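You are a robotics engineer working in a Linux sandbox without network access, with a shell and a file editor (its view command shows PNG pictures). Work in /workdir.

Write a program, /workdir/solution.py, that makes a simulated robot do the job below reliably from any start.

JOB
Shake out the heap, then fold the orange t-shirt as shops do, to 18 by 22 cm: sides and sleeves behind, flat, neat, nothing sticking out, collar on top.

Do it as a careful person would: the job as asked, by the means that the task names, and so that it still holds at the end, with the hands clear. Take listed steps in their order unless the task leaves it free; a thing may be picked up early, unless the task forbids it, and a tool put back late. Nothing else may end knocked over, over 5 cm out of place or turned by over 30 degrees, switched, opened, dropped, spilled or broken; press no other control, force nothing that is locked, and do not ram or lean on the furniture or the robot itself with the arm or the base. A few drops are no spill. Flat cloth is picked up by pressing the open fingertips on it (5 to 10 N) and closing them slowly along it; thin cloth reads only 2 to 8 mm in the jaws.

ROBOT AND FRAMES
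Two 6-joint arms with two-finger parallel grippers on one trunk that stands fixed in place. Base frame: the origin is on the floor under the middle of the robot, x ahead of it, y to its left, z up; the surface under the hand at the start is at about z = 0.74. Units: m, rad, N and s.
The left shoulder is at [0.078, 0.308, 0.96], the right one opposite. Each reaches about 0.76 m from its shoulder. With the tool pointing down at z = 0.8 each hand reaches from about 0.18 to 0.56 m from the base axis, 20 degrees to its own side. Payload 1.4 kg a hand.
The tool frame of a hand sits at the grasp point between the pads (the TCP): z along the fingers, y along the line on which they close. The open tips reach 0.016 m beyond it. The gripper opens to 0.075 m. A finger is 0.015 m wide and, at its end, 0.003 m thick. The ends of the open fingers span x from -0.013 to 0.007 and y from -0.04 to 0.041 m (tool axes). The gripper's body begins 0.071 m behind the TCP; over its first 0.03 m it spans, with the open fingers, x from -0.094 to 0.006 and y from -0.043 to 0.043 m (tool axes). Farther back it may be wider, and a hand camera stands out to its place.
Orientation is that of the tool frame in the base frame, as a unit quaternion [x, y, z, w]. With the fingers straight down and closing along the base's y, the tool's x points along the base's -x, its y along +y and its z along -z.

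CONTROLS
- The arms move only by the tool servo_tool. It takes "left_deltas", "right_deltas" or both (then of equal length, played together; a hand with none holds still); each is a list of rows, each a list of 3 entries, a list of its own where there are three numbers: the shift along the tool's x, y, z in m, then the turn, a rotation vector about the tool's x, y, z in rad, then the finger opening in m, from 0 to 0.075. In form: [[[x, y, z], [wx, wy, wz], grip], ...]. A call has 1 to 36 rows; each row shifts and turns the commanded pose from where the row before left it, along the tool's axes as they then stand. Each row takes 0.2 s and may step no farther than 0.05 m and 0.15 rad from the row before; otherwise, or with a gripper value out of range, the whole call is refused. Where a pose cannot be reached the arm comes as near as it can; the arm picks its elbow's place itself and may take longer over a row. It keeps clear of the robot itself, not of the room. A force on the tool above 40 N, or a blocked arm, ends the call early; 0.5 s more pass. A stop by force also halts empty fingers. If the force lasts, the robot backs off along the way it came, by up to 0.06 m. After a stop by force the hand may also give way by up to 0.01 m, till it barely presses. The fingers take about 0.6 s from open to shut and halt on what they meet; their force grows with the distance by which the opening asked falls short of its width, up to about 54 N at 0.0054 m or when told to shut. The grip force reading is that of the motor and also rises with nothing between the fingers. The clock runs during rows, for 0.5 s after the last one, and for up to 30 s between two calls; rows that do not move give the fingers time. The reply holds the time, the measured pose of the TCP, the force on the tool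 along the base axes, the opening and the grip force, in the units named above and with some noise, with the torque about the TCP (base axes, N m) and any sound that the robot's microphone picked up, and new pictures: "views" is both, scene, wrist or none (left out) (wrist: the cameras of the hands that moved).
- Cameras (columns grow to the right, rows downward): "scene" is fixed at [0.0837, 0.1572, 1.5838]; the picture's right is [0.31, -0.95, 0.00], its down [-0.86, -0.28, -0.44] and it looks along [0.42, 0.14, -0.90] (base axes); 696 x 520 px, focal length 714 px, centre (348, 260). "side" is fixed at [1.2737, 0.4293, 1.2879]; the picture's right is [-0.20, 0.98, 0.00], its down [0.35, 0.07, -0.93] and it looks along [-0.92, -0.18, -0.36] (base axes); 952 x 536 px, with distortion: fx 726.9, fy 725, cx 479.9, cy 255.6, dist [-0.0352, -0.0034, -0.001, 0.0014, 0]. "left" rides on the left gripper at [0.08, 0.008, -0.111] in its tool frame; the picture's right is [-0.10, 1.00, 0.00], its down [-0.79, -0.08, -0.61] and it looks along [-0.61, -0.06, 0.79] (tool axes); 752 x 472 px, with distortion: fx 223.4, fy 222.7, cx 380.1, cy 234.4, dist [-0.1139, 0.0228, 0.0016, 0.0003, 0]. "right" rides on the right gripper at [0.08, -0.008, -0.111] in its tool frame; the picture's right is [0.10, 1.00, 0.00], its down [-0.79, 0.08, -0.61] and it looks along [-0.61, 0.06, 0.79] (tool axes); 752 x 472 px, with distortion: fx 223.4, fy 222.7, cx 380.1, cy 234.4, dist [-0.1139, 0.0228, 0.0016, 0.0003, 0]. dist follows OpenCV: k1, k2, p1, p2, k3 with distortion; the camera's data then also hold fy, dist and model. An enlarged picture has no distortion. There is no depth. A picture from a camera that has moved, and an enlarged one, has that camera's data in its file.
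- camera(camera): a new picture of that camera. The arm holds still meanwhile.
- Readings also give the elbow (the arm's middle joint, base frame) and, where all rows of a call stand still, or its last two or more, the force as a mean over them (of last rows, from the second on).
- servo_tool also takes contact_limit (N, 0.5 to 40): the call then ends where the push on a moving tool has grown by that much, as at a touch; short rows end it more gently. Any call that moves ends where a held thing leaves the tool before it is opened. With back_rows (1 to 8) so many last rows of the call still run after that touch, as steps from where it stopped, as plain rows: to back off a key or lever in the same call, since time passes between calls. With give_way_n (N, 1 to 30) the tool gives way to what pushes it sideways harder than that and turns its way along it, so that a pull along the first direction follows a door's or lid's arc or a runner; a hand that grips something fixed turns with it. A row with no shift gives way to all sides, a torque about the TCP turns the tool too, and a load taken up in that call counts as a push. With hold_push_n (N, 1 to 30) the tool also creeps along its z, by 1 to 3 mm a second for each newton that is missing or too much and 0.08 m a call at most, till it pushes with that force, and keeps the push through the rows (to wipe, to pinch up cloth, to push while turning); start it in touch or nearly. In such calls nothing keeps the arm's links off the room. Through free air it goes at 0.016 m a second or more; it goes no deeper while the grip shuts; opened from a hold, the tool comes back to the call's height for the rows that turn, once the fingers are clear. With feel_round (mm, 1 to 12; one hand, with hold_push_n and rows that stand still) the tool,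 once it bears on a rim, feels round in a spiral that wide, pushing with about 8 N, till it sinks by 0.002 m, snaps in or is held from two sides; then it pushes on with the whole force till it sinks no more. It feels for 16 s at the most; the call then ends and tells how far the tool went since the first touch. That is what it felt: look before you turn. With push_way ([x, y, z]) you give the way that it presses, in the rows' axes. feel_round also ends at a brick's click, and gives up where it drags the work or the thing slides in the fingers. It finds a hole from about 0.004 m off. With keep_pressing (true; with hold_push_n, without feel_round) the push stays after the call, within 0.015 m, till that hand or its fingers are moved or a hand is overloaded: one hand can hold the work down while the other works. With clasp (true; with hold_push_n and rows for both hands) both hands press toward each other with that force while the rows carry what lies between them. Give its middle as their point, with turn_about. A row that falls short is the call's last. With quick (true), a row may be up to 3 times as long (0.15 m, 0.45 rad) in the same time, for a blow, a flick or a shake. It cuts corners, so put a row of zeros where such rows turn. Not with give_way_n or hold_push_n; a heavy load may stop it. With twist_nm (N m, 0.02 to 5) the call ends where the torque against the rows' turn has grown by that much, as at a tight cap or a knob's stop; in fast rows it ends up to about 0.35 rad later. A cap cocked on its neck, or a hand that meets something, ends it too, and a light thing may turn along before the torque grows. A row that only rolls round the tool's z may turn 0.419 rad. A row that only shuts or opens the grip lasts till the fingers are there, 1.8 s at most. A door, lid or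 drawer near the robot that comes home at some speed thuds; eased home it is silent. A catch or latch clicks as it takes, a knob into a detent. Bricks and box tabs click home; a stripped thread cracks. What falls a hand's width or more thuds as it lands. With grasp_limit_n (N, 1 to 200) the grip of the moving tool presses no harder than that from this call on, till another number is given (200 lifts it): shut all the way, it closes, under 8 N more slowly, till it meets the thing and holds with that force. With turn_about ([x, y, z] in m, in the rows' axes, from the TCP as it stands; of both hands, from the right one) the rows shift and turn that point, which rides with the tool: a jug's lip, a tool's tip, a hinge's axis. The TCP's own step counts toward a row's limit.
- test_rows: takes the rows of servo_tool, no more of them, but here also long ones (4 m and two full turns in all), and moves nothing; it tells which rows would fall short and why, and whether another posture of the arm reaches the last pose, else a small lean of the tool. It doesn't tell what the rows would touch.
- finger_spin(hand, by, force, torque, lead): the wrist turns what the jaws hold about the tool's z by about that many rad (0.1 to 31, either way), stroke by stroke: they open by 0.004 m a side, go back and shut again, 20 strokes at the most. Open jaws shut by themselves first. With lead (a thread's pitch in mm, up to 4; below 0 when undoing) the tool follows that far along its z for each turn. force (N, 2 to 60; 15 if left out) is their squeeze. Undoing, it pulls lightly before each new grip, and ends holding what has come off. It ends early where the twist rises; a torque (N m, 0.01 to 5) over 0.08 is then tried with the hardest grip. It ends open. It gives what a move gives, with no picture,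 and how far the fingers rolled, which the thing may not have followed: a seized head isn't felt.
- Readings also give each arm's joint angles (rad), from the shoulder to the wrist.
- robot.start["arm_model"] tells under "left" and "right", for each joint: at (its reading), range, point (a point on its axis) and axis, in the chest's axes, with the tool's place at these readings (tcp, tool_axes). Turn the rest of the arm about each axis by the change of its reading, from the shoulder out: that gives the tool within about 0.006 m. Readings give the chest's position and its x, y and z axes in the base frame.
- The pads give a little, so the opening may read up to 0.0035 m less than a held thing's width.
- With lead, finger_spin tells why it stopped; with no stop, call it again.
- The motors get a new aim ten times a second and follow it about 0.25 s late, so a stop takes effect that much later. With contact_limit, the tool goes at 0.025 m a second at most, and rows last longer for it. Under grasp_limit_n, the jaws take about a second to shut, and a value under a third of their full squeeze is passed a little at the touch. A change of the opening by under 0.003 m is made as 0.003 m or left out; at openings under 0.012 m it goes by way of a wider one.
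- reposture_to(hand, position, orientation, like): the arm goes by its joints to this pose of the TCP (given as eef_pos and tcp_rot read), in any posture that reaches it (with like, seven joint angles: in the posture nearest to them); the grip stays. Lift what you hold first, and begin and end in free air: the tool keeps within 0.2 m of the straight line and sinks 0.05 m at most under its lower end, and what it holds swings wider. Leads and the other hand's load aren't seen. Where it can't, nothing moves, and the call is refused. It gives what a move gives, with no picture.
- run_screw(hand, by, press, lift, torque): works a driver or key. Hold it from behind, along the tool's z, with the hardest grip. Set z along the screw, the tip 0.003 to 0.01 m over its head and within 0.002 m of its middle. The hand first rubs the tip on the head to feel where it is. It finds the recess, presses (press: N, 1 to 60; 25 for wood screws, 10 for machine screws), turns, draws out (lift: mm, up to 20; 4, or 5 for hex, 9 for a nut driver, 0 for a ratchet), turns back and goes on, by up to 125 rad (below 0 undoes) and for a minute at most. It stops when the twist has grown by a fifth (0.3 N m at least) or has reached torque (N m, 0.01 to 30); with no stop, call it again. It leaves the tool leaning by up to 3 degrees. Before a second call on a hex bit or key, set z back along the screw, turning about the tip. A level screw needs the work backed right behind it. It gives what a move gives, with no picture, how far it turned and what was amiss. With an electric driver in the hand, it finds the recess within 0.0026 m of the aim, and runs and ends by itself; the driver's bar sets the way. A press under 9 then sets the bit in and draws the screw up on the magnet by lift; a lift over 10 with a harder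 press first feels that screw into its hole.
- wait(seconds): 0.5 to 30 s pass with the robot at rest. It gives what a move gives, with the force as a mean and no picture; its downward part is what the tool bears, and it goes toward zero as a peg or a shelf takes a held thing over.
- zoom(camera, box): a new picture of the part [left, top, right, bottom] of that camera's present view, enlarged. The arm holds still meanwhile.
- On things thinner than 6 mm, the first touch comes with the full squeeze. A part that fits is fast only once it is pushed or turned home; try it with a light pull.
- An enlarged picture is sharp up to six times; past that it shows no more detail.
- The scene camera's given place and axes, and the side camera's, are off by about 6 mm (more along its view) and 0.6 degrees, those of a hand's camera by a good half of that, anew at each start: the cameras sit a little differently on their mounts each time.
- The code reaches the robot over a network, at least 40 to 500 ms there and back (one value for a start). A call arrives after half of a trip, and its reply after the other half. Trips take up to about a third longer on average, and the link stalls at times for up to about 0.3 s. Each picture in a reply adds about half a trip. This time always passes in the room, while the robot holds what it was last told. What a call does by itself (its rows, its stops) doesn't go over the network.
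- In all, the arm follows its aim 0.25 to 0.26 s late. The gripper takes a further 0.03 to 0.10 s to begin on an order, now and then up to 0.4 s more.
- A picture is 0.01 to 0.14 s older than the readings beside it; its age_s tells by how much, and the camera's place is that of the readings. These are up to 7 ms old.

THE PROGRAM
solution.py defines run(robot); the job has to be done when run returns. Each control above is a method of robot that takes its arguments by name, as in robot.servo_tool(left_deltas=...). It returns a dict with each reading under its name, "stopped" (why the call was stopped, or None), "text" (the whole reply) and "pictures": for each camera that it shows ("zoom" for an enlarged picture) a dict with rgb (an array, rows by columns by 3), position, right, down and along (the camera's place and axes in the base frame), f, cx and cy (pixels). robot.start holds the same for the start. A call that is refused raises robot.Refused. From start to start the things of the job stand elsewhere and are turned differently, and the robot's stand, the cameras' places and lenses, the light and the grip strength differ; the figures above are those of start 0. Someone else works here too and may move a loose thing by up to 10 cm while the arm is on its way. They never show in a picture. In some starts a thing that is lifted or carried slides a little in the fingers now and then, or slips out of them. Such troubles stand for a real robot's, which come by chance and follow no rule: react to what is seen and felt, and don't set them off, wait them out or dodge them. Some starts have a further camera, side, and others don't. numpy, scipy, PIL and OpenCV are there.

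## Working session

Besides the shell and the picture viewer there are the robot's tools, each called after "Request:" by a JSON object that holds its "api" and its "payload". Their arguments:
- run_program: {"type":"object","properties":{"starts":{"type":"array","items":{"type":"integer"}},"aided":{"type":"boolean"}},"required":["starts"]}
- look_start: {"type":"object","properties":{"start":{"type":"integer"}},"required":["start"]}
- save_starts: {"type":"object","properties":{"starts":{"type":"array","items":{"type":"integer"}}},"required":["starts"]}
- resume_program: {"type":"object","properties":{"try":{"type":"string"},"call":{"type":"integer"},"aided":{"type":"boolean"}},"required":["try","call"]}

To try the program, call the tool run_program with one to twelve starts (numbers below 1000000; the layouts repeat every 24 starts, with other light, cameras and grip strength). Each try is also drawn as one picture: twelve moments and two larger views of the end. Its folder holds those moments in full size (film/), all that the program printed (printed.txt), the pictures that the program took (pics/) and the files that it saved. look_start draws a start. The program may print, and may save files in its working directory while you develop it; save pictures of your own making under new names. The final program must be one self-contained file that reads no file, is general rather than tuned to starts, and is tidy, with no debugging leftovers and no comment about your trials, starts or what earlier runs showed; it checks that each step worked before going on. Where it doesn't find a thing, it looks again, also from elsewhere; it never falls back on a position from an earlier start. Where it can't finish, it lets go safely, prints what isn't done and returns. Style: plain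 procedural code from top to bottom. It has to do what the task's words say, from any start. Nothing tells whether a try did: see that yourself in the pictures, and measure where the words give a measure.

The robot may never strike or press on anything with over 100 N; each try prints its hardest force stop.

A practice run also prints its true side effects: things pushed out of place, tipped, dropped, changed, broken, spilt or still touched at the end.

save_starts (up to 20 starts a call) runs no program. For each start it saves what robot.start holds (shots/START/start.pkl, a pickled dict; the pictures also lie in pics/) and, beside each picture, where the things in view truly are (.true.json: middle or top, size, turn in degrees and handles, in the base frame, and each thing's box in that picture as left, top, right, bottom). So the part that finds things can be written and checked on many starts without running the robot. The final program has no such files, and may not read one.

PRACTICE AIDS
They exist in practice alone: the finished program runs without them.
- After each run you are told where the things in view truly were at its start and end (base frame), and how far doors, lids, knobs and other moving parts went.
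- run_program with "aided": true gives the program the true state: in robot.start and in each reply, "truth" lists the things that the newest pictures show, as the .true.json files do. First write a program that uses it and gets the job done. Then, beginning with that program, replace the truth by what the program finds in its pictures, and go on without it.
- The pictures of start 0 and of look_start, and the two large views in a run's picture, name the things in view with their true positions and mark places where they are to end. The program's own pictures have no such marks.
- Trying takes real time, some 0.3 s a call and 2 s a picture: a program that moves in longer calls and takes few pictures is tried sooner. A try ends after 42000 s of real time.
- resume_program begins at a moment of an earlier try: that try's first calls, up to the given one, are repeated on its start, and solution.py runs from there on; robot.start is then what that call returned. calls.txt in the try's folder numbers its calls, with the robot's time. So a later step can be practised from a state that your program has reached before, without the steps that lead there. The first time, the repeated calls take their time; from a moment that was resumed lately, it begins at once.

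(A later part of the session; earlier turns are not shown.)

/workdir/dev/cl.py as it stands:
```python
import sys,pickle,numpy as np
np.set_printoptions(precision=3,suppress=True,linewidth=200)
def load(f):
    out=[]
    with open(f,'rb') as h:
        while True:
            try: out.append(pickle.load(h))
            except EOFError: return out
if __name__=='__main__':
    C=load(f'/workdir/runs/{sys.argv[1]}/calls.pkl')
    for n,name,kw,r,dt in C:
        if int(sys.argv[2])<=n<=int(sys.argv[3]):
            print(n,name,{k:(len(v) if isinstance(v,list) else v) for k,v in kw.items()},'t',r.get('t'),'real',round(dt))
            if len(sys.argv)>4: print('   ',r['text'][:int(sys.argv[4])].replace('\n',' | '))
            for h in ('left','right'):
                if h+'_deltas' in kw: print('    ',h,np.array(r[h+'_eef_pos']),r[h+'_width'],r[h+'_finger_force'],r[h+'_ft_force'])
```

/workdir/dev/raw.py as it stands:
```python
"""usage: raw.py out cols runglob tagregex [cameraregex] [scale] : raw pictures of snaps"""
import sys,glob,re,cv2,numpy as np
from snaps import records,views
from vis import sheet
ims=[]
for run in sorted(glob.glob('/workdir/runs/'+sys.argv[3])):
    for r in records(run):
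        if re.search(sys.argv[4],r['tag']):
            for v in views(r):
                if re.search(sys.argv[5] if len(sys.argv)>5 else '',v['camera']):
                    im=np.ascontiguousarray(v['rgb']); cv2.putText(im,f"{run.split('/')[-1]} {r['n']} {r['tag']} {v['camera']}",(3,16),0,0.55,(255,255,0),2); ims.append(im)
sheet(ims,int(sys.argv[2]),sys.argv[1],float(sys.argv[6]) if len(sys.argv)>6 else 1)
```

View /workdir/view/a.png

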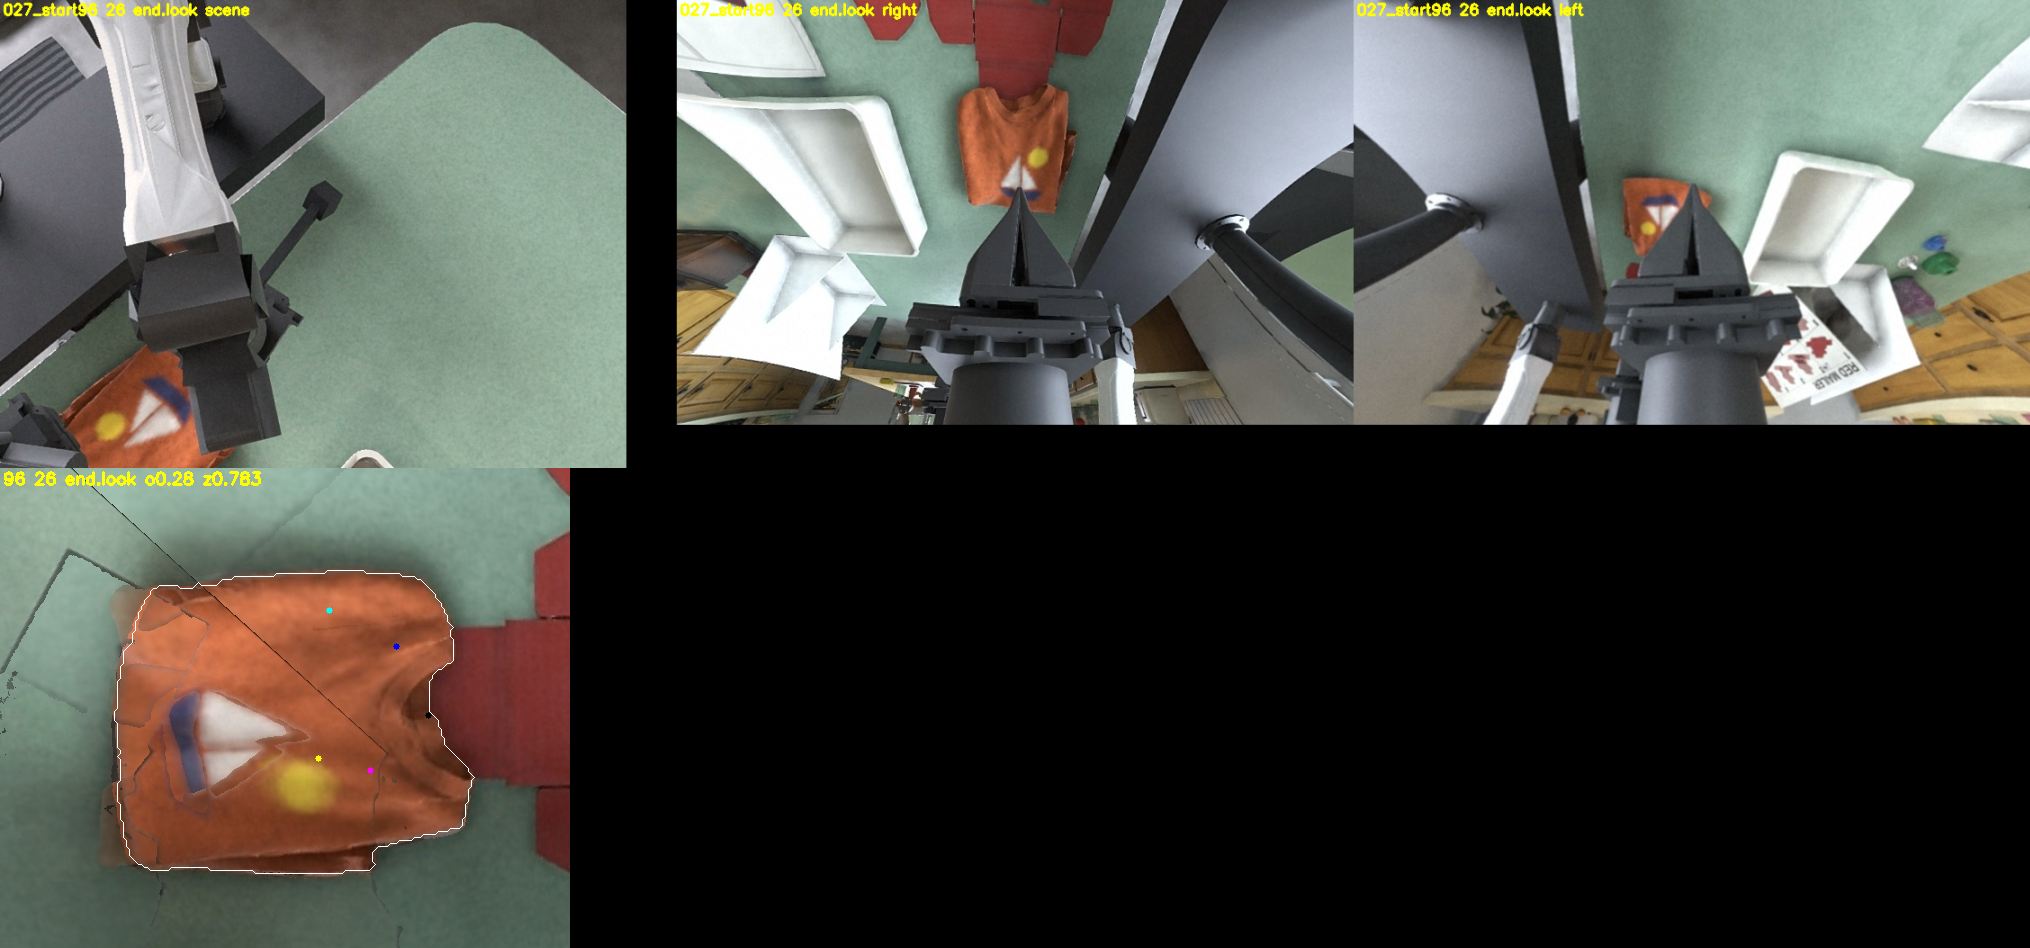

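```bash
cd /workdir; for n in 88 89 90 91 92 93 94 95 96 97 98 99; do echo "== $n $(head -1 runs/017_start$n/log.txt | cut -c1-170)"; grep -E "SETBACK|STOPPED|SHORT|CAP|\] (pair|hem|END|strip|place|spread) [^l]|\] fit|\] +->" runs/017_start$n/log.txt | sed 's/open.*//' | cut -c1-150 | awk 'NR<=24'; done
```

```text
== 88 [0 t0] {'shake': 's', 'uH': 0.09, 'slope': 0, 'taut': -0.004, 'wipe': 0, 'uL': 0.105, 'uR': 0.087, 'aside': 0.015, 'landing': 0.05, 'arch': 0.25}
[18 t46.5] pair [(3, 0.025), (2, 0.022)] 0.479 
[27 t67.7] hem [(0, 0.019), (1, 0.042)] 0.2571 
[31 t77.5] place [0.31 0.13] 89.9544 0.0001
[37 t88.2] spread 0.4207
[41 t99.0] fit 0.0032 [0.322 0.132] 94 face_up False true -1.0
[43 t106.7] place [0.31 0.13] 89.9544 0.0001
[48 t116.2] spread 0.4117
[52 t127.1] fit 0.0111 [0.269 0.136] 87 face_up True true 1.0
[54 t134.3] place [0.33 0.13] 89.9544 0.0001
[59 t144.3] spread 0.3896
[63 t155.6] fit 0.0116 [0.308 0.117] 85 face_up False true -1.0
[65 t162.8] place [0.31 0.13] 89.9544 0.0001
[70 t172.8] spread 0.3856
[74 t183.5] fit 0.0115 [0.314 0.094] 94 face_up True true 1.0
[76 t190.7] place [0.33 0.13] 89.9544 0.0001
[82 t201.5] spread 0.387
[86 t216.8] fit 0.0116 [0.373 0.119] 97 face_up False true -1.0
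[88 t223.8] place [0.31 0.13] 89.9544 0.0001
[92 t232.2] spread 0.3488
[96 t243.2] fit 0.0073 [0.271 0.082] 91 face_up True true 1.0
[98 t250.4] place [0.33 0.13] 89.9544 0.0001
[103 t260.3] spread 0.4061
[105 t266.9] SETBACK the shirt doesn't come to lie flat
== 89 [0 t0] {'shake': 'sf', 'uH': 0.105, 'slope': 0, 'taut': 0.004, 'wipe': 0, 'uL': 0.105, 'uR': 0.087, 'aside': 0.015, 'landing': 0.05, 'arch': 0.4}
[19 t48.4] pair [(3, 0.026), (2, 0.018)] 0.4974 
[29 t71.8] hem [(0, 0.015), (1, 0.046)] 0.271 
[33 t81.3] place [0.325 0.13 ] 89.9544 0.0001
[40 t94.6] spread 0.4186
[44 t105.3] fit 0.0035 [0.329 0.128] 94 face_up False true -1.0
[46 t112.7] place [0.31 0.13] 89.9544 0.0001
[51 t123.9] spread 0.3932
[55 t134.8] fit 0.0039 [0.271 0.125] 85 face_up True true 1.0
[57 t141.9] place [0.33 0.13] 89.9544 0.0001
[63 t154.7] spread 0.4053
[67 t165.3] fit 0.0044 [0.332 0.145] 91 face_up False true -1.0
[73 t182.5] strip [0.337 0.154] 90 0.4218
[78 t196.8] strip [ 0.4   -0.034] 106 0.3359
[81 t204.2] SHORT right hand out of reach, approached as far as the arm can: row 5 (row 5: the arm would meet the other arm; short by 0.024 m and 0.0 
[81 t206.1] SETBACK a hand fell short of its aim
== 90 [0 t0] {'shake': 'f', 'uH': 0.09, 'slope': 0.12, 'taut': 0.004, 'wipe': 1, 'uL': 0.095, 'uR': 0.095, 'aside': 0.026, 'landing': 0.03, 'arch': 0.25}
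[18 t41.0] pair [(3, 0.032), (2, 0.024)] 0.4919 
[27 t59.7] hem [(0, 0.021), (1, 0.048)] 0.2585 
[31 t68.2] place [0.31 0.13] 89.9544 0.0001
[36 t76.8] spread 0.4114
[40 t91.3] fit 0.0047 [0.321 0.123] 96 face_up False true -1.0
[42 t97.3] place [0.31 0.13] 89.9544 0.0001
[47 t105.4] spread 0.4147
[51 t119.5] fit 0.0049 [0.289 0.151] 91 face_up True true 1.0
[53 t125.5] place [0.33 0.17] 89.9544 0.0042
[58 t133.7] spread 0.4072
[62 t147.7] fit 0.0034 [0.317 0.183] 91 face_up False true -1.0
[74 t174.6] strip [0.332 0.188] 90 0.4204
[79 t187.7] strip [ 0.313 -0.134] 89 0.4212
[84 t206.1] END [0.184 0.208] 0.9226 True 
== 91 [0 t0] {'shake': 's', 'uH': 0.105, 'slope': 0.12, 'taut': -0.004, 'wipe': 1, 'uL': 0.095, 'uR': 0.095, 'aside': 0.026, 'landing': 0.03, 'arch': 0.4}
[18 t41.4] pair [(3, 0.029), (2, 0.019)] 0.4968 
[27 t60.0] hem [(0, 0.018), (1, 0.036)] 0.2885 
[31 t68.3] place [0.325 0.16 ] 89.9544 0.0036
[37 t78.9] spread 0.4427
[41 t89.0] fit 0.0049 [0.321 0.168] 94 face_up False true -1.0
[43 t95.0] place [0.31 0.16] 89.9544 0.0031
[47 t102.5] spread 0.3946
[51 t112.0] fit 0.0037 [0.278 0.161] 89 face_up True true 1.0
[53 t118.1] place [0.33 0.17] 89.9544 0.0041
[57 t126.2] spread 0.4018
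[61 t135.7] fit 0.0055 [0.31  0.168] 89 face_up False true -1.0
[73 t168.0] strip [0.329 0.174] 91 0.427
[78 t180.8] strip [ 0.328 -0.139] 96 0.4287
[83 t190.2] strip [ 0.325 -0.136] 93 0.4326
[86 t196.4] SHORT 
[86 t198.0] SETBACK a hand fell short of its aim
== 92 [0 t0] {'shake': 'sf', 'uH': 0.09, 'slope': 0, 'taut': -0.004, 'wipe': 1, 'uL': 0.095, 'uR': 0.095, 'aside': 0.026, 'landing': 0.03, 'arch': 0.25}
[21 t50.5] pair [(2, 0.016), (3, 0.025)] 0.4926 
[31 t74.0] hem [(1, 0.008), (0, 0.081)] 0.2541 
[35 t83.8] place [0.31 0.13] 89.9544 0.0001
[41 t96.3] spread 0.3909
[45 t111.3] fit 0.0056 [0.287 0.129] 84 face_up True true 1.0
[47 t118.2] place [0.33 0.13] 89.9544 0.0001
[53 t130.7] spread 0.3946
[57 t146.2] fit 0.003 [0.342 0.129] 91 face_up False true -1.0
[69 t178.0] strip [0.354 0.136] 91 0.4223
[74 t191.9] strip [ 0.31  -0.138] 87 0.4235
[79 t207.6] END [0.187 0.2  ] 0.9175 True 
== 93 [0 t0] {'shake': 'f', 'uH': 0.105, 'slope': 0, 'taut': 0.004, 'wipe': 1, 'uL': 0.105, 'uR': 0.095, 'aside': 0.026, 'landing': 0.05, 'arch': 0.4}
[20 t44.0] pair [(2, 0.017), (3, 0.038)] 0.4929 
[29 t63.0] hem [(1, 0.007), (0, 0.041)] 0.2704 
[33 t72.1] place [0.325 0.13 ] 89.9544 0.0001
[34 t72.1] SHORT 
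[34 t73.0] SETBACK a hand fell short of its aim
[35 t73.0] SHORT 
[35 t73.8] SETBACK a hand fell short of its aim
[36 t73.8] SHORT 
[36 t74.7] SETBACK a hand fell short of its aim
[37 t74.7] SHORT 
[37 t75.5] SETBACK a hand fell short of its aim
[38 t75.5] SHORT 
[38 t76.4] SETBACK a hand fell short of its aim
[39 t76.4] SHORT 
[39 t77.2] SETBACK a hand fell short of its aim
[40 t77.2] SHORT 
[40 t78.1] SETBACK a hand fell short of its aim
[41 t78.1] SHORT 
[41 t78.9] SETBACK a hand fell short of its aim
[42 t78.9] SHORT 
== 94 [0 t0] {'shake': 's', 'uH': 0.09, 'slope': 0.12, 'taut': 0.004, 'wipe': 0, 'uL': 0.105, 'uR': 0.095, 'aside': 0.026, 'landing': 0.05, 'arch': 0.25}
[18 t47.5] pair [(3, 0.029), (2, 0.02)] 0.4839 
[27 t69.6] hem [(0, 0.016), (1, 0.051)] 0.2602 
[31 t79.5] place [0.31 0.13] 89.9544 0.0001
[35 t88.7] spread 0.3818
[39 t104.6] fit 0.0033 [0.334 0.112] 92 face_up False true -1.0
[41 t112.2] place [0.31 0.13] 89.9544 0.0001
[45 t121.1] spread 0.3836
[49 t132.4] fit 0.0034 [0.293 0.126] 89 face_up True true 1.0
[51 t139.9] place [0.33 0.13] 89.9544 0.0001
[56 t149.9] spread 0.397
[60 t161.0] fit 0.0038 [0.326 0.147] 87 face_up False true -1.0
[66 t178.1] strip [0.335 0.154] 90 0.4182
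[71 t192.4] strip [ 0.314 -0.13 ] 87 0.4137
[76 t213.5] END [0.194 0.207] 0.8571 True 
== 95 [0 t0] {'shake': 'sf', 'uH': 0.105, 'slope': 0.12, 'taut': -0.004, 'wipe': 0, 'uL': 0.105, 'uR': 0.095, 'aside': 0.026, 'landing': 0.05, 'arch': 0.4}
[21 t49.6] pair [(2, 0.017), (3, 0.026)] 0.4859 
[31 t72.4] hem [(1, 0.009), (0, 0.06)] 0.2731 
[35 t81.6] place [0.325 0.16 ] 93.3921 0.0511
[40 t93.2] spread 0.3768
[44 t104.3] fit 0.0102 [0.332 0.151] 91 face_up True true 1.0
[45 t107.5] SETBACK the hands can't reach the cloth
[69 t164.2] pair [(4, 0.074), (0, 0.023)] 0.4747 
[69 t164.2]   -> left
[79 t186.3] pair [(3, 0.054), (0, 0.024)] 0.3652 
[79 t186.3]   -> right
[90 t211.7] pair [(3, 0.057), (2, 0.085)] 0.3889 
[100 t234.6] hem [(0, 0.015), (1, 0.057)] 0.2728 
[104 t244.0] place [0.325 0.16 ] 93.3921 0.0367
[110 t256.9] spread 0.4055
[114 t272.3] fit 0.0068 [0.337 0.154] 96 face_up False true -1.0
[117 t280.5] place [0.31 0.17] 93.3921 0.01
[119 t287.1] SETBACK a hand fell short of its aim
== 96 [0 t0] {'shake': 'f', 'uH': 0.09, 'slope': 0, 'taut': -0.004, 'wipe': 0, 'uL': 0.095, 'uR': 0.087, 'aside': 0.015, 'landing': 0.03, 'arch': 0.25}
[20 t42.2] pair [(2, 0.021), (3, 0.026)] 0.4886 
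[28 t59.8] hem [(1, 0.021), (0, 0.072)] 0.2261 
[32 t68.1] place [0.31 0.13] 89.9544 0.0001
[38 t77.3] spread 0.4185
[42 t86.7] fit 0.0049 [0.277 0.149] 84 face_up True true 1.0
[44 t92.9] place [0.33 0.13] 89.9544 0.0001
[49 t102.0] spread 0.4085
[53 t111.7] fit 0.0038 [0.304 0.125] 89 face_up False true -1.0
[65 t144.1] strip [0.327 0.132] 90 0.4201
[70 t156.5] strip [ 0.325 -0.122] 90 0.4076
[75 t175.2] END [0.186 0.202] 0.8966 True 
== 97 [0 t0] {'shake': 's', 'uH': 0.105, 'slope': 0, 'taut': 0.004, 'wipe': 0, 'uL': 0.095, 'uR': 0.087, 'aside': 0.015, 'landing': 0.03, 'arch': 0.4}
[18 t40.5] pair [(3, 0.027), (2, 0.047)] 0.4853 
[27 t58.4] hem [(0, 0.027), (1, 0.032)] 0.2591 
[31 t66.7] place [0.325 0.13 ] 89.9544 0.0001
[37 t75.8] spread 0.4188
[41 t85.6] fit 0.0035 [0.33  0.134] 92 face_up False true -1.0
[43 t91.7] place [0.31 0.13] 89.9544 0.0001
[47 t99.5] spread 0.4009
[51 t113.6] fit 0.0033 [0.285 0.127] 87 face_up True true 1.0
[53 t119.7] place [0.33 0.13] 89.9544 0.0001
[57 t127.4] spread 0.3969
[61 t136.9] fit 0.0108 [0.412 0.15 ] 118 face_up False true -1.0
[61 t136.9] SETBACK the hands can't reach the cloth
== 98 [0 t0] {'shake': 'sf', 'uH': 0.09, 'slope': 0.12, 'taut': 0.004, 'wipe': 1, 'uL': 0.095, 'uR': 0.087, 'aside': 0.015, 'landing': 0.03, 'arch': 0.25}
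[19 t49.0] pair [(3, 0.02), (2, 0.022)] 0.4865 
[29 t72.8] hem [(0, 0.018), (1, 0.06)] 0.2509 
[33 t82.9] place [0.31 0.17] 89.9544 0.0041
[39 t97.0] spread 0.4064
[43 t108.4] fit 0.0068 [0.317 0.175] 87 face_up False true -1.0
[46 t118.4] place [0.31 0.15] 89.9544 0.0022
[51 t130.1] spread 0.4014
[55 t145.6] fit 0.0033 [0.307 0.15 ] 94 face_up True true 1.0
[57 t153.1] place [0.33 0.19] 89.9544 0.0061
[62 t165.0] spread 0.4021
[66 t175.9] fit 0.004 [0.338 0.189] 92 face_up False true -1.0
[78 t213.6] strip [0.346 0.2  ] 91 0.4206
[83 t228.2] strip [ 0.318 -0.12 ] 91 0.4111
[88 t249.1] END [0.25  0.194] 0.6786 True 
== 99 [0 t0] {'shake': 'f', 'uH': 0.105, 'slope': 0.12, 'taut': -0.004, 'wipe': 1, 'uL': 0.105, 'uR': 0.087, 'aside': 0.015, 'landing': 0.05, 'arch': 0.4}
[20 t48.0] pair [(2, 0.017), (3, 0.02)] 0.491 
[29 t69.0] hem [(1, 0.01), (0, 0.045)] 0.275 
[33 t78.8] place [0.325 0.16 ] 89.9544 0.0184
[38 t88.8] spread 0.4059
[42 t104.8] fit 0.0066 [0.317 0.176] 87 face_up True true 1.0
[44 t112.1] place [0.33 0.2 ] 89.9544 0.0071
[49 t121.4] spread 0.396
[53 t137.2] fit 0.0042 [0.318 0.194] 91 face_up False true -1.0
[65 t174.0] strip [0.347 0.2  ] 94 0.4228
[70 t188.9] strip [ 0.309 -0.12 ] 90 0.4059
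[75 t205.2] END [0.205 0.24 ] 0.6165 True 
```

```bash
cd /workdir/dev; python snaps.py a.png 6 0.95 '017_start*' '(far|tuck|drag|nudge).look' 0.14 0.6 -0.2 0.68 2>&1 | tail -3; for n in 91 95 97; do echo == $n; tail -12 ../runs/017_start$n/log.txt | cut -c1-260; done; python cl.py 017_start91 85 86 900 | cut -c1-1200;  python cl.py 017_start93 33 34 900 | cut -c1-1200; python cl.py 017_start95 118 119 900 | cut -c1-1200
```

```text
== 91
[78 t180.8] strip [ 0.328 -0.139] 96 0.4287
[79 t182.8]   pinch left [0.371 0.249] moved [-3.346 -0.324] agreed 44.0 shift [ 3.123 -4.696  0.652]
[80 t185.9]   closed left bite 0.028 0.009 head -84 tilt 0.52 off 0 lag [-2.666 -6.587 16.291] 16.3 w 0.0031 53.0
[83 t190.2] nudge look [0, 44, 114] area 0.0753 open 0.51 top 0.777 [ 0.38  -0.127  0.753  0.293 -0.12   0.747  0.371  0.204  0.763  0.275  0.171  0.752  0.313  0.298  0.743]
[83 t190.2]   profile [-0.001  0.434] [-0.083 -0.091 -0.094 -0.091 -0.088 -0.084 -0.079  0.084  0.091  0.089  0.087  0.087  0.086  0.081]
[83 t190.2] strip [ 0.325 -0.136] 93 0.4326
[84 t192.9]   pinch left [0.384 0.258] moved [-5.776 -0.307] agreed 46.0 shift [ 2.789 -5.567  0.767]
[84 t192.9]   pinch right [0.228 0.259] moved [0.37 0.02] agreed 27.0 shift [-4.306  2.191  1.744]
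[85 t196.4]   closed left bite 0.028 0.009 head -87 tilt 0.52 off 0 lag [-3.043 -4.542 16.651] 13.6 w 0.0033 52.9
[85 t196.4]   closed right bite 0.028 0.009 head 93 tilt 0.52 off 0 lag [ 6.75  17.483 29.082] 6.3 w 0.0022 53.4
[86 t196.4] SHORT 
[86 t198.0] SETBACK a hand fell short of its aim
== 95
[114 t272.3]   print [np.int64(0), np.int64(0), np.int64(0), np.int64(0), np.int64(0)]
[114 t272.3] fit 0.0068 [0.337 0.154] 96 face_up False true -1.0
[114 t272.3]   profile [0.014 0.42 ] [-0.126 -0.098 -0.088 -0.081 -0.069 -0.056 -0.048  0.158  0.155  0.156  0.158  0.201  0.238  0.19 ]
[115 t275.6]   pinch left [0.396 0.568] moved [-0.746 -1.699] agreed 82.0 shift [ 3.092  1.872 -0.018]
[115 t275.6]   pinch right [0.429 0.188] moved [-1.259 12.645] agreed 3.0 shift [1.76  0.929 0.   ]
[117 t280.5]   closed left bite 0.028 0.009 head -24 tilt 0.04 off 3 lag [0.1 0.  0.1] 6.4 w 0.0022 53.9
[117 t280.5]   closed right bite 0.028 0.009 head 49 tilt 0.6 off 43 lag [ 0.4 -0.2  0.3] 7.1 w 0.0019 54.2
[117 t280.5]   T holds [array([0.085, 0.38 ]), array([0.082, 0.06 ])] edge 0.1545
[117 t280.5] place [0.31 0.17] 93.3921 0.01
[118 t283.4]   stretch 0.337 0.3223
[118 t283.4]   shake turn open 0.24 top 1.151 [0.479 0.214 1.067 0.395 0.172 0.852 0.344 0.465 0.802 0.488 0.509 1.044 0.358 0.543 1.048]
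[119 t287.1] SETBACK a hand fell short of its aim
== 97
[54 t123.1]   stretch 0.3759 0.3714
[55 t123.9]   stretch 0.4079 0.3969
[55 t123.9]   shake turn open 0.22 top 1.166 [0.432 0.154 0.911 0.413 0.141 1.105 0.448 0.481 1.042 0.369 0.442 0.813 0.382 0.542 1.053]
[56 t126.5]   shook s open 0.54 top 1.167 [0.297 0.163 0.93  0.398 0.136 1.107 0.508 0.47  1.061 0.188 0.425 0.924 0.358 0.547 1.05 ]
[57 t127.4]   settled open 0.33 top 1.169 [0.389 0.158 0.908 0.403 0.136 1.108 0.453 0.479 1.04  0.285 0.436 0.828 0.369 0.542 1.05 ]
[57 t127.4] spread 0.3969
[58 t132.3] laid 0.4009 [('left', array([0.257, 0.546, 0.766]), 0.002), ('right', array([0.253, 0.152, 0.766]), 0.002)] open 0.72 top 0.779 [0.47  0.168 0.742 0.327 0.156 0.745 0.383 0.483 0.774 0.555 0.448 0.746 0.329 0.542 0.742]
[61 t136.9] flat look [83, 85, 0, 92, 95] area 0.1135 open 0.74 top 0.774 [0.464 0.172 0.742 0.325 0.16  0.744 0.387 0.484 0.767 0.555 0.448 0.746 0.331 0.549 0.745]
[61 t136.9]   print [np.int64(0), np.int64(0), np.int64(0), np.int64(0), np.int64(0)]
[61 t136.9] fit 0.0108 [0.412 0.15 ] 118 face_up False true -1.0
[61 t136.9]   profile [0.003 0.431] [-0.064 -0.153 -0.128 -0.095 -0.062 -0.03   0.003  0.148  0.157  0.168  0.271  0.249  0.218  0.172]
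[61 t136.9] SETBACK the hands can't reach the cloth
85 servo_tool {'views': 'none', 'grasp_limit_n': 45, 'left_deltas': 7, 'right_deltas': 7} t 196.4 real 82
    t: 196.4 | left_eef_pos: [0.3623, 0.2657, 0.7584] | left_tcp_rot: [0.637, 0.719, -0.196, 0.195] | left_ft_force: [-1.9, 1.3, 13.6] | left_wrist_torque: [0.0, 0.11, 0.04] | left_width: 0.0033 | left_finger_force: 52.9 | left_joint angles: [-0.056, 0.49, 0.0, 2.213, 0.438, 1.011, -1.504] | left_elbow: [0.204, 0.308, 1.1929] | right_eef_pos: [0.249, 0.2672, 0.7587] | right_tcp_rot: [0.716, -0.641, -0.193, -0.2] | right_ft_force: [2.1, 2.7, 6.3] | right_wrist_torque: [-0.06, 0.0, 0.02] | right_width: 0.0022 | right_finger_force: 53.4 | right_joint angles: [1.222, 1.215, 0.0, 0.857, 0.539, 1.368, -0.405] | right_elbow: [0.1518, -0.049, 1.0519] | left joints allow a turn about the tool's z of: [0.524, -3.84] | right joints allow a turn about the tool's z of: [1.047, -0.349] | chest position: [0.0001, -0.0002, 0.96] | chest axes: [[1.0, 0.0, 0.0003], [0.0, 1.0, 0.0002], [-0.0003, -0.0002, 1.0]]
     left [0.362 0.266 0.758] 0.0033 52.9 [-1.9, 1.3, 13.6]
     right [0.249 0.267 0.759] 0.0022 53.4 [2.1, 2.7, 6.3]
86 servo_tool {'views': 'both', 'left_deltas': 20, 'right_deltas': 20} t 198.0 real 60
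    t: 198.0 | left_eef_pos: [0.3476, 0.2333, 0.8459] | left_tcp_rot: [0.646, 0.716, -0.189, 0.187] | left_ft_force: [-1.8, 1.3, -1.0] | left_wrist_torque: [-0.01, -0.01, -0.04] | left_width: 0.0033 | left_finger_force: 53.0 | left_joint angles: [0.066, 0.19, 0.0, 2.182, 0.703, 1.035, -1.384] | left_elbow: [0.1297, 0.295, 1.2191] | left hand out of reach, approached as far as the arm can: row 5 (row 5: the arm would meet the other arm; short by 0.019 m and 0.0 rad) | right_eef_pos: [0.2564, 0.2154, 0.8432] | right_tcp_rot: [0.72, -0.651, -0.179, -0.161] | right_ft_force: [0.1, 1.5, -0.2] | right_wrist_torque: [0.02, 0.01, 0.01] | right_width: 0.0022 | right_finger_force: 53.2 | right_joint angles: [1.173, 0.958, 0.0, 0.988, 0.761, 1.344, -0.449] | right_elbow: [0.152, -0.0818, 1.1119] | right hand out of reach, approached as far as the arm can: row 5 (row 5: the arm would meet the other arm; short by 0.025 m and 0.0 rad) | left 
     left [0.348 0.233 0.846] 0.0033 53.0 [-1.8, 1.3, -1.0]
     right [0.256 0.215 0.843] 0.0022 53.2 [0.1, 1.5, -0.2]
33 servo_tool {'views': 'none', 'left_deltas': 3} t 72.1 real 43
    t: 72.1 | left_eef_pos: [0.3441, 0.0307, 0.8611] | left_tcp_rot: [0.295, 0.954, 0.007, 0.049] | left_ft_force: [0.5, 0.4, -0.8] | left_wrist_torque: [0.03, -0.07, 0.03] | left_width: 0.0027 | left_finger_force: 57.3 | left_joint angles: [0.764, 0.618, 0.0, 1.477, 0.965, 1.627, 0.164] | left_elbow: [0.185, 0.18, 1.1751] | right_eef_pos: [0.4996, -0.0001, 0.9643] | right_tcp_rot: [-0.598, 0.766, 0.088, 0.22] | right_ft_force: [-0.5, 0.5, 0.3] | right_wrist_torque: [0.03, -0.01, 0.02] | right_width: 0.0025 | right_finger_force: 56.9 | right_joint angles: [0.588, 0.834, 0.0, 0.731, 1.14, 1.368, -0.691] | right_elbow: [0.2388, -0.1798, 1.1369] | left joints allow a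 turn about the tool's z of: [2.269, 0.0] | chest position: [0.0002, -0.0001, 0.9599] | chest axes: [[1.0, 0.0, 0.0], [0.0, 1.0, 0.0], [0.0, 0.0, 1.0]]
     left [0.344 0.031 0.861] 0.0027 57.3 [0.5, 0.4, -0.8]
34 servo_tool {'views': 'none', 'left_deltas': 12, 'right_deltas': 12} t 73.0 real 15
    t: 73.0 | left_eef_pos: [0.3448, 0.0323, 0.8625] | left_tcp_rot: [0.294, 0.955, 0.007, 0.049] | left_ft_force: [0.2, -1.3, 0.0] | left_wrist_torque: [0.02, -0.03, 0.01] | left_width: 0.0027 | left_finger_force: 56.8 | left_joint angles: [0.761, 0.614, 0.0, 1.477, 0.969, 1.627, 0.161] | left_elbow: [0.1849, 0.1808, 1.176] | left hand out of reach, approached as far as the arm can: row 1 (row 1: the arm would meet the other arm; short by 0.047 m and 0.017 rad) | right_eef_pos: [0.4996, -0.0001, 0.9643] | right_tcp_rot: [-0.598, 0.766, 0.088, 0.22] | right_ft_force: [0.0, -0.3, -0.4] | right_wrist_torque: [0.04, -0.03, 0.02] | right_width: 0.0025 | right_finger_force: 56.5 | right_joint angles: [0.586, 0.834, 0.0, 0.731, 1.14, 1.368, -0.691] | right_elbow: [0.2401, -0.18, 1.1369] | right hand out of reach, approached as far as the arm can: row 1 (row 1: the arm would meet the other arm; short by 0.027 m and 0.052 rad) | left jo
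     left [0.345 0.032 0.863] 0.0027 56.8 [0.2, -1.3, 0.0]
     right [ 0.5   -0.     0.964] 0.0025 56.5 [0.0, -0.3, -0.4]
118 servo_tool {'views': 'none', 'left_deltas': 10, 'right_deltas': 10} t 283.4 real 37
    t: 283.4 | left_eef_pos: [0.3985, 0.5121, 1.1469] | left_tcp_rot: [0.193, 0.936, 0.18, 0.232] | left_ft_force: [-3.5, -1.1, -4.6] | left_wrist_torque: [-0.01, 0.01, 0.0] | left_width: 0.0022 | left_finger_force: 54.2 | left_joint angles: [-0.48, 0.229, 0.0, 0.969, 1.347, 1.557, -0.881] | left_elbow: [0.1309, 0.337, 1.217] | right_eef_pos: [0.4159, 0.1904, 1.1376] | right_tcp_rot: [-0.463, 0.725, 0.194, 0.472] | right_ft_force: [-1.2, -2.7, -2.8] | right_wrist_torque: [0.09, 0.01, -0.09] | right_width: 0.0019 | right_finger_force: 54.1 | right_joint angles: [0.955, 0.827, 0.0, 0.337, 0.906, 1.569, -0.182] | right_elbow: [0.1841, -0.125, 1.1391] | left joints allow a turn about the tool's z of: [1.047, -2.967] | right joints allow a turn about the tool's z of: [0.698, -1.745] | chest position: [0.0, -0.0, 0.96] | chest axes: [[1.0, 0.0, 0.0], [0.0, 1.0, 0.0], [0.0, 0.0, 1.0]]
     left [0.399 0.512 1.147] 0.0022 54.2 [-3.5, -1.1, -4.6]
     right [0.416 0.19  1.138] 0.0019 54.1 [-1.2, -2.7, -2.8]
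119 servo_tool {'views': 'none', 'quick': True, 'left_deltas': 9, 'right_deltas': 9} t 287.1 real 43
    t: 287.1 | left_eef_pos: [0.3961, 0.5107, 1.1478] | left_tcp_rot: [0.187, 0.915, 0.214, 0.287] | left_ft_force: [-2.7, -1.1, -5.3] | left_wrist_torque: [-0.01, 0.04, -0.05] | left_width: 0.0022 | left_finger_force: 54.1 | left_joint angles: [-0.489, 0.056, 0.0, 1.248, 1.107, 1.538, -0.878] | left_elbow: [0.0912, 0.316, 1.224] | right_eef_pos: [0.4101, 0.1904, 1.1244] | right_tcp_rot: [-0.455, 0.698, 0.206, 0.513] | right_ft_force: [-3.4, -5.3, -5.8] | right_wrist_torque: [0.16, 0.03, -0.05] | right_width: 0.0019 | right_finger_force: 53.9 | right_joint angles: [0.965, 0.539, 0.0, 0.986, 0.443, 1.576, -0.194] | right_elbow: [0.1481, -0.1721, 1.1859] | left joints allow a turn about the tool's z of: [1.047, -2.967] | right joints allow a turn about the tool's z of: [2.269, -1.745] | chest position: [0.0, -0.0, 0.96] | chest axes: [[1.0, 0.0, -0.0001], [0.0, 1.0, 0.0], [0.0001, 0.0, 1.0]]
     left [0.396 0.511 1.148] 0.0022 54.1 [-2.7, -1.1, -5.3]
     right [0.41  0.19  1.124] 0.0019 53.9 [-3.4, -5.3, -5.8]
```

View /workdir/view/a.png

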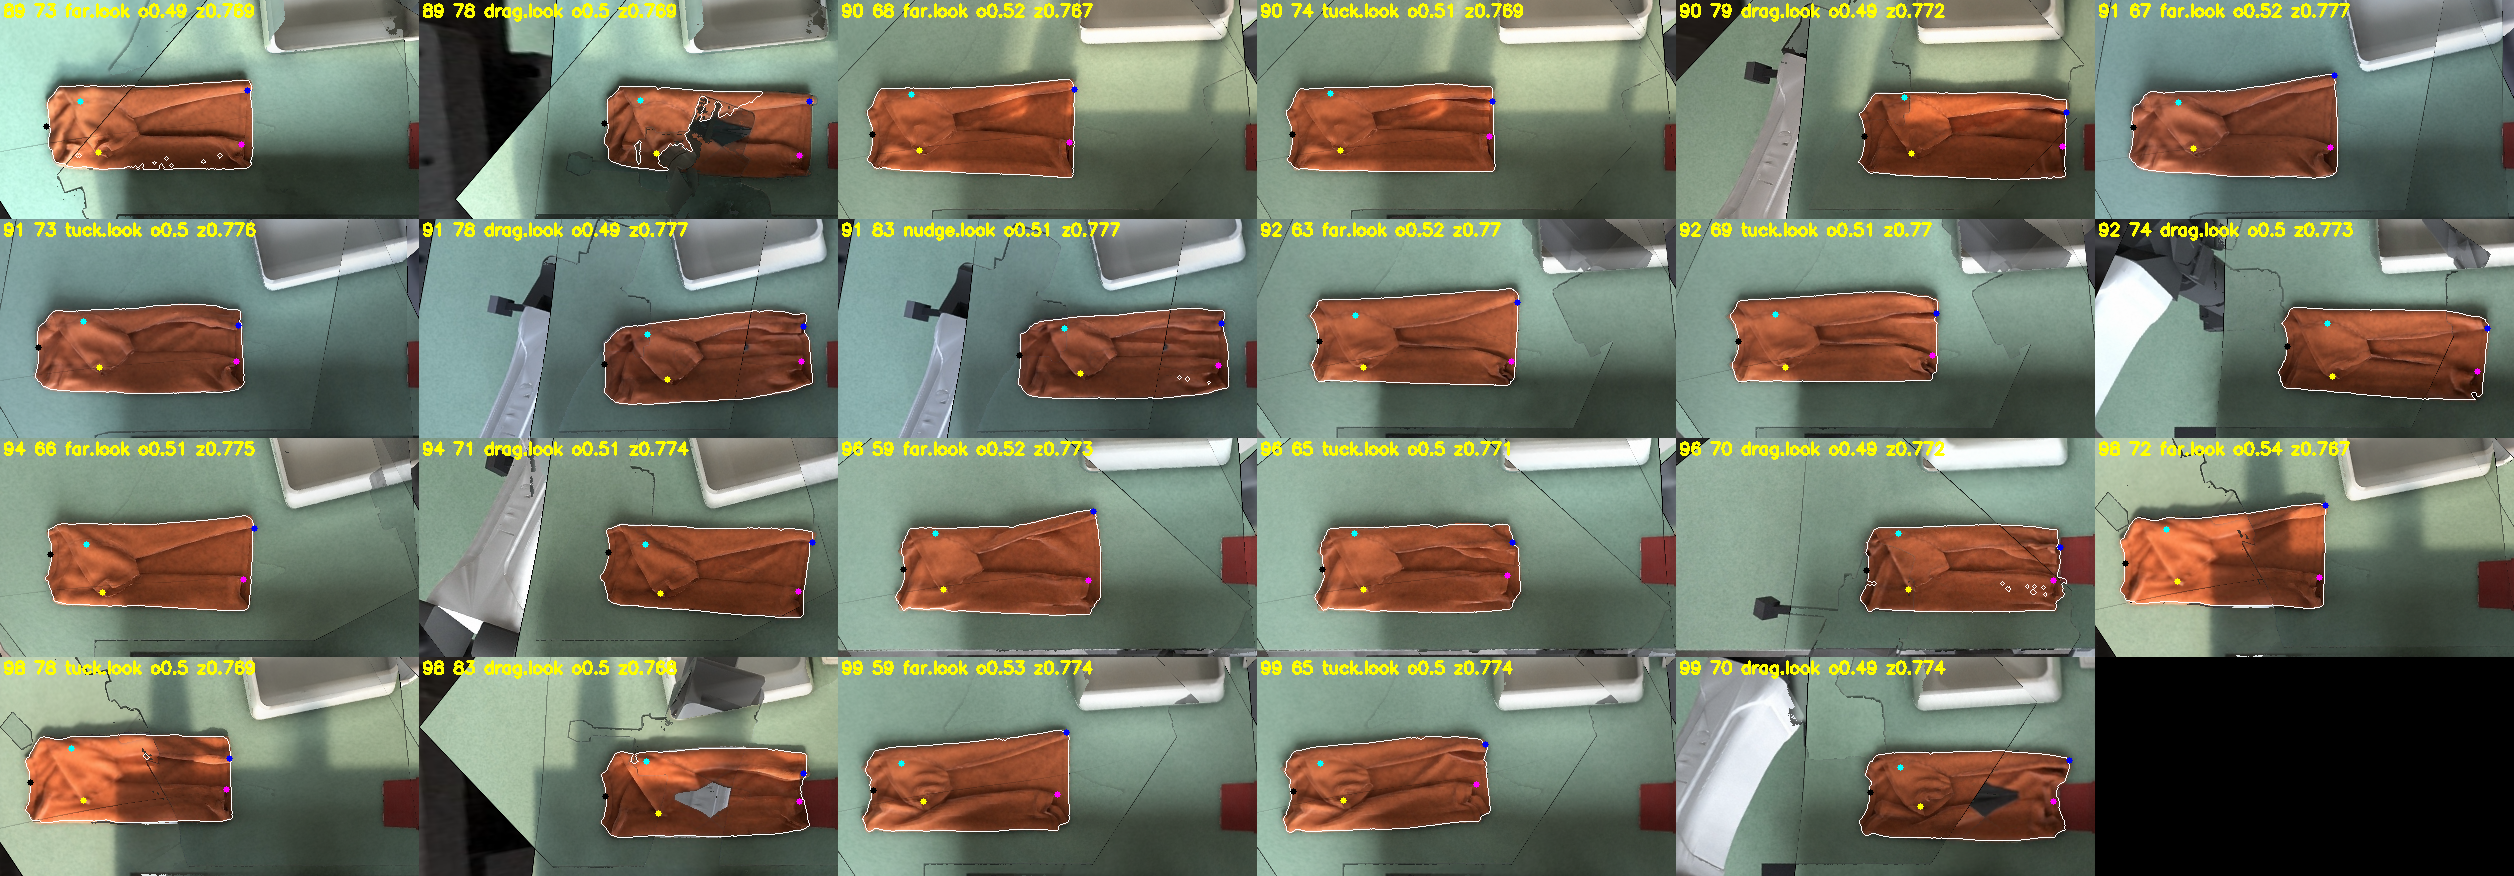

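```bash
cd /workdir/dev; python raw.py a.png 3 '017_start[89][9]' 'drag.look' '' 0.85; python raw.py b.png 3 '017_start98' 'drag.look|end.look' '' 0.85;  python - <<'E'
import cv2,numpy as np
a=cv2.imread('/workdir/view/a.png'); b=cv2.imread('/workdir/view/b.png')
H=a.shape[0]+b.shape[0]; W=max(a.shape[1],b.shape[1]); o=np.zeros((H,W,3),np.uint8); o[:a.shape[0],:a.shape[1]]=a; o[a.shape[0]:,:b.shape[1]]=b; cv2.imwrite('/workdir/view/a.png',o)
E
```

```text
(no output)
```

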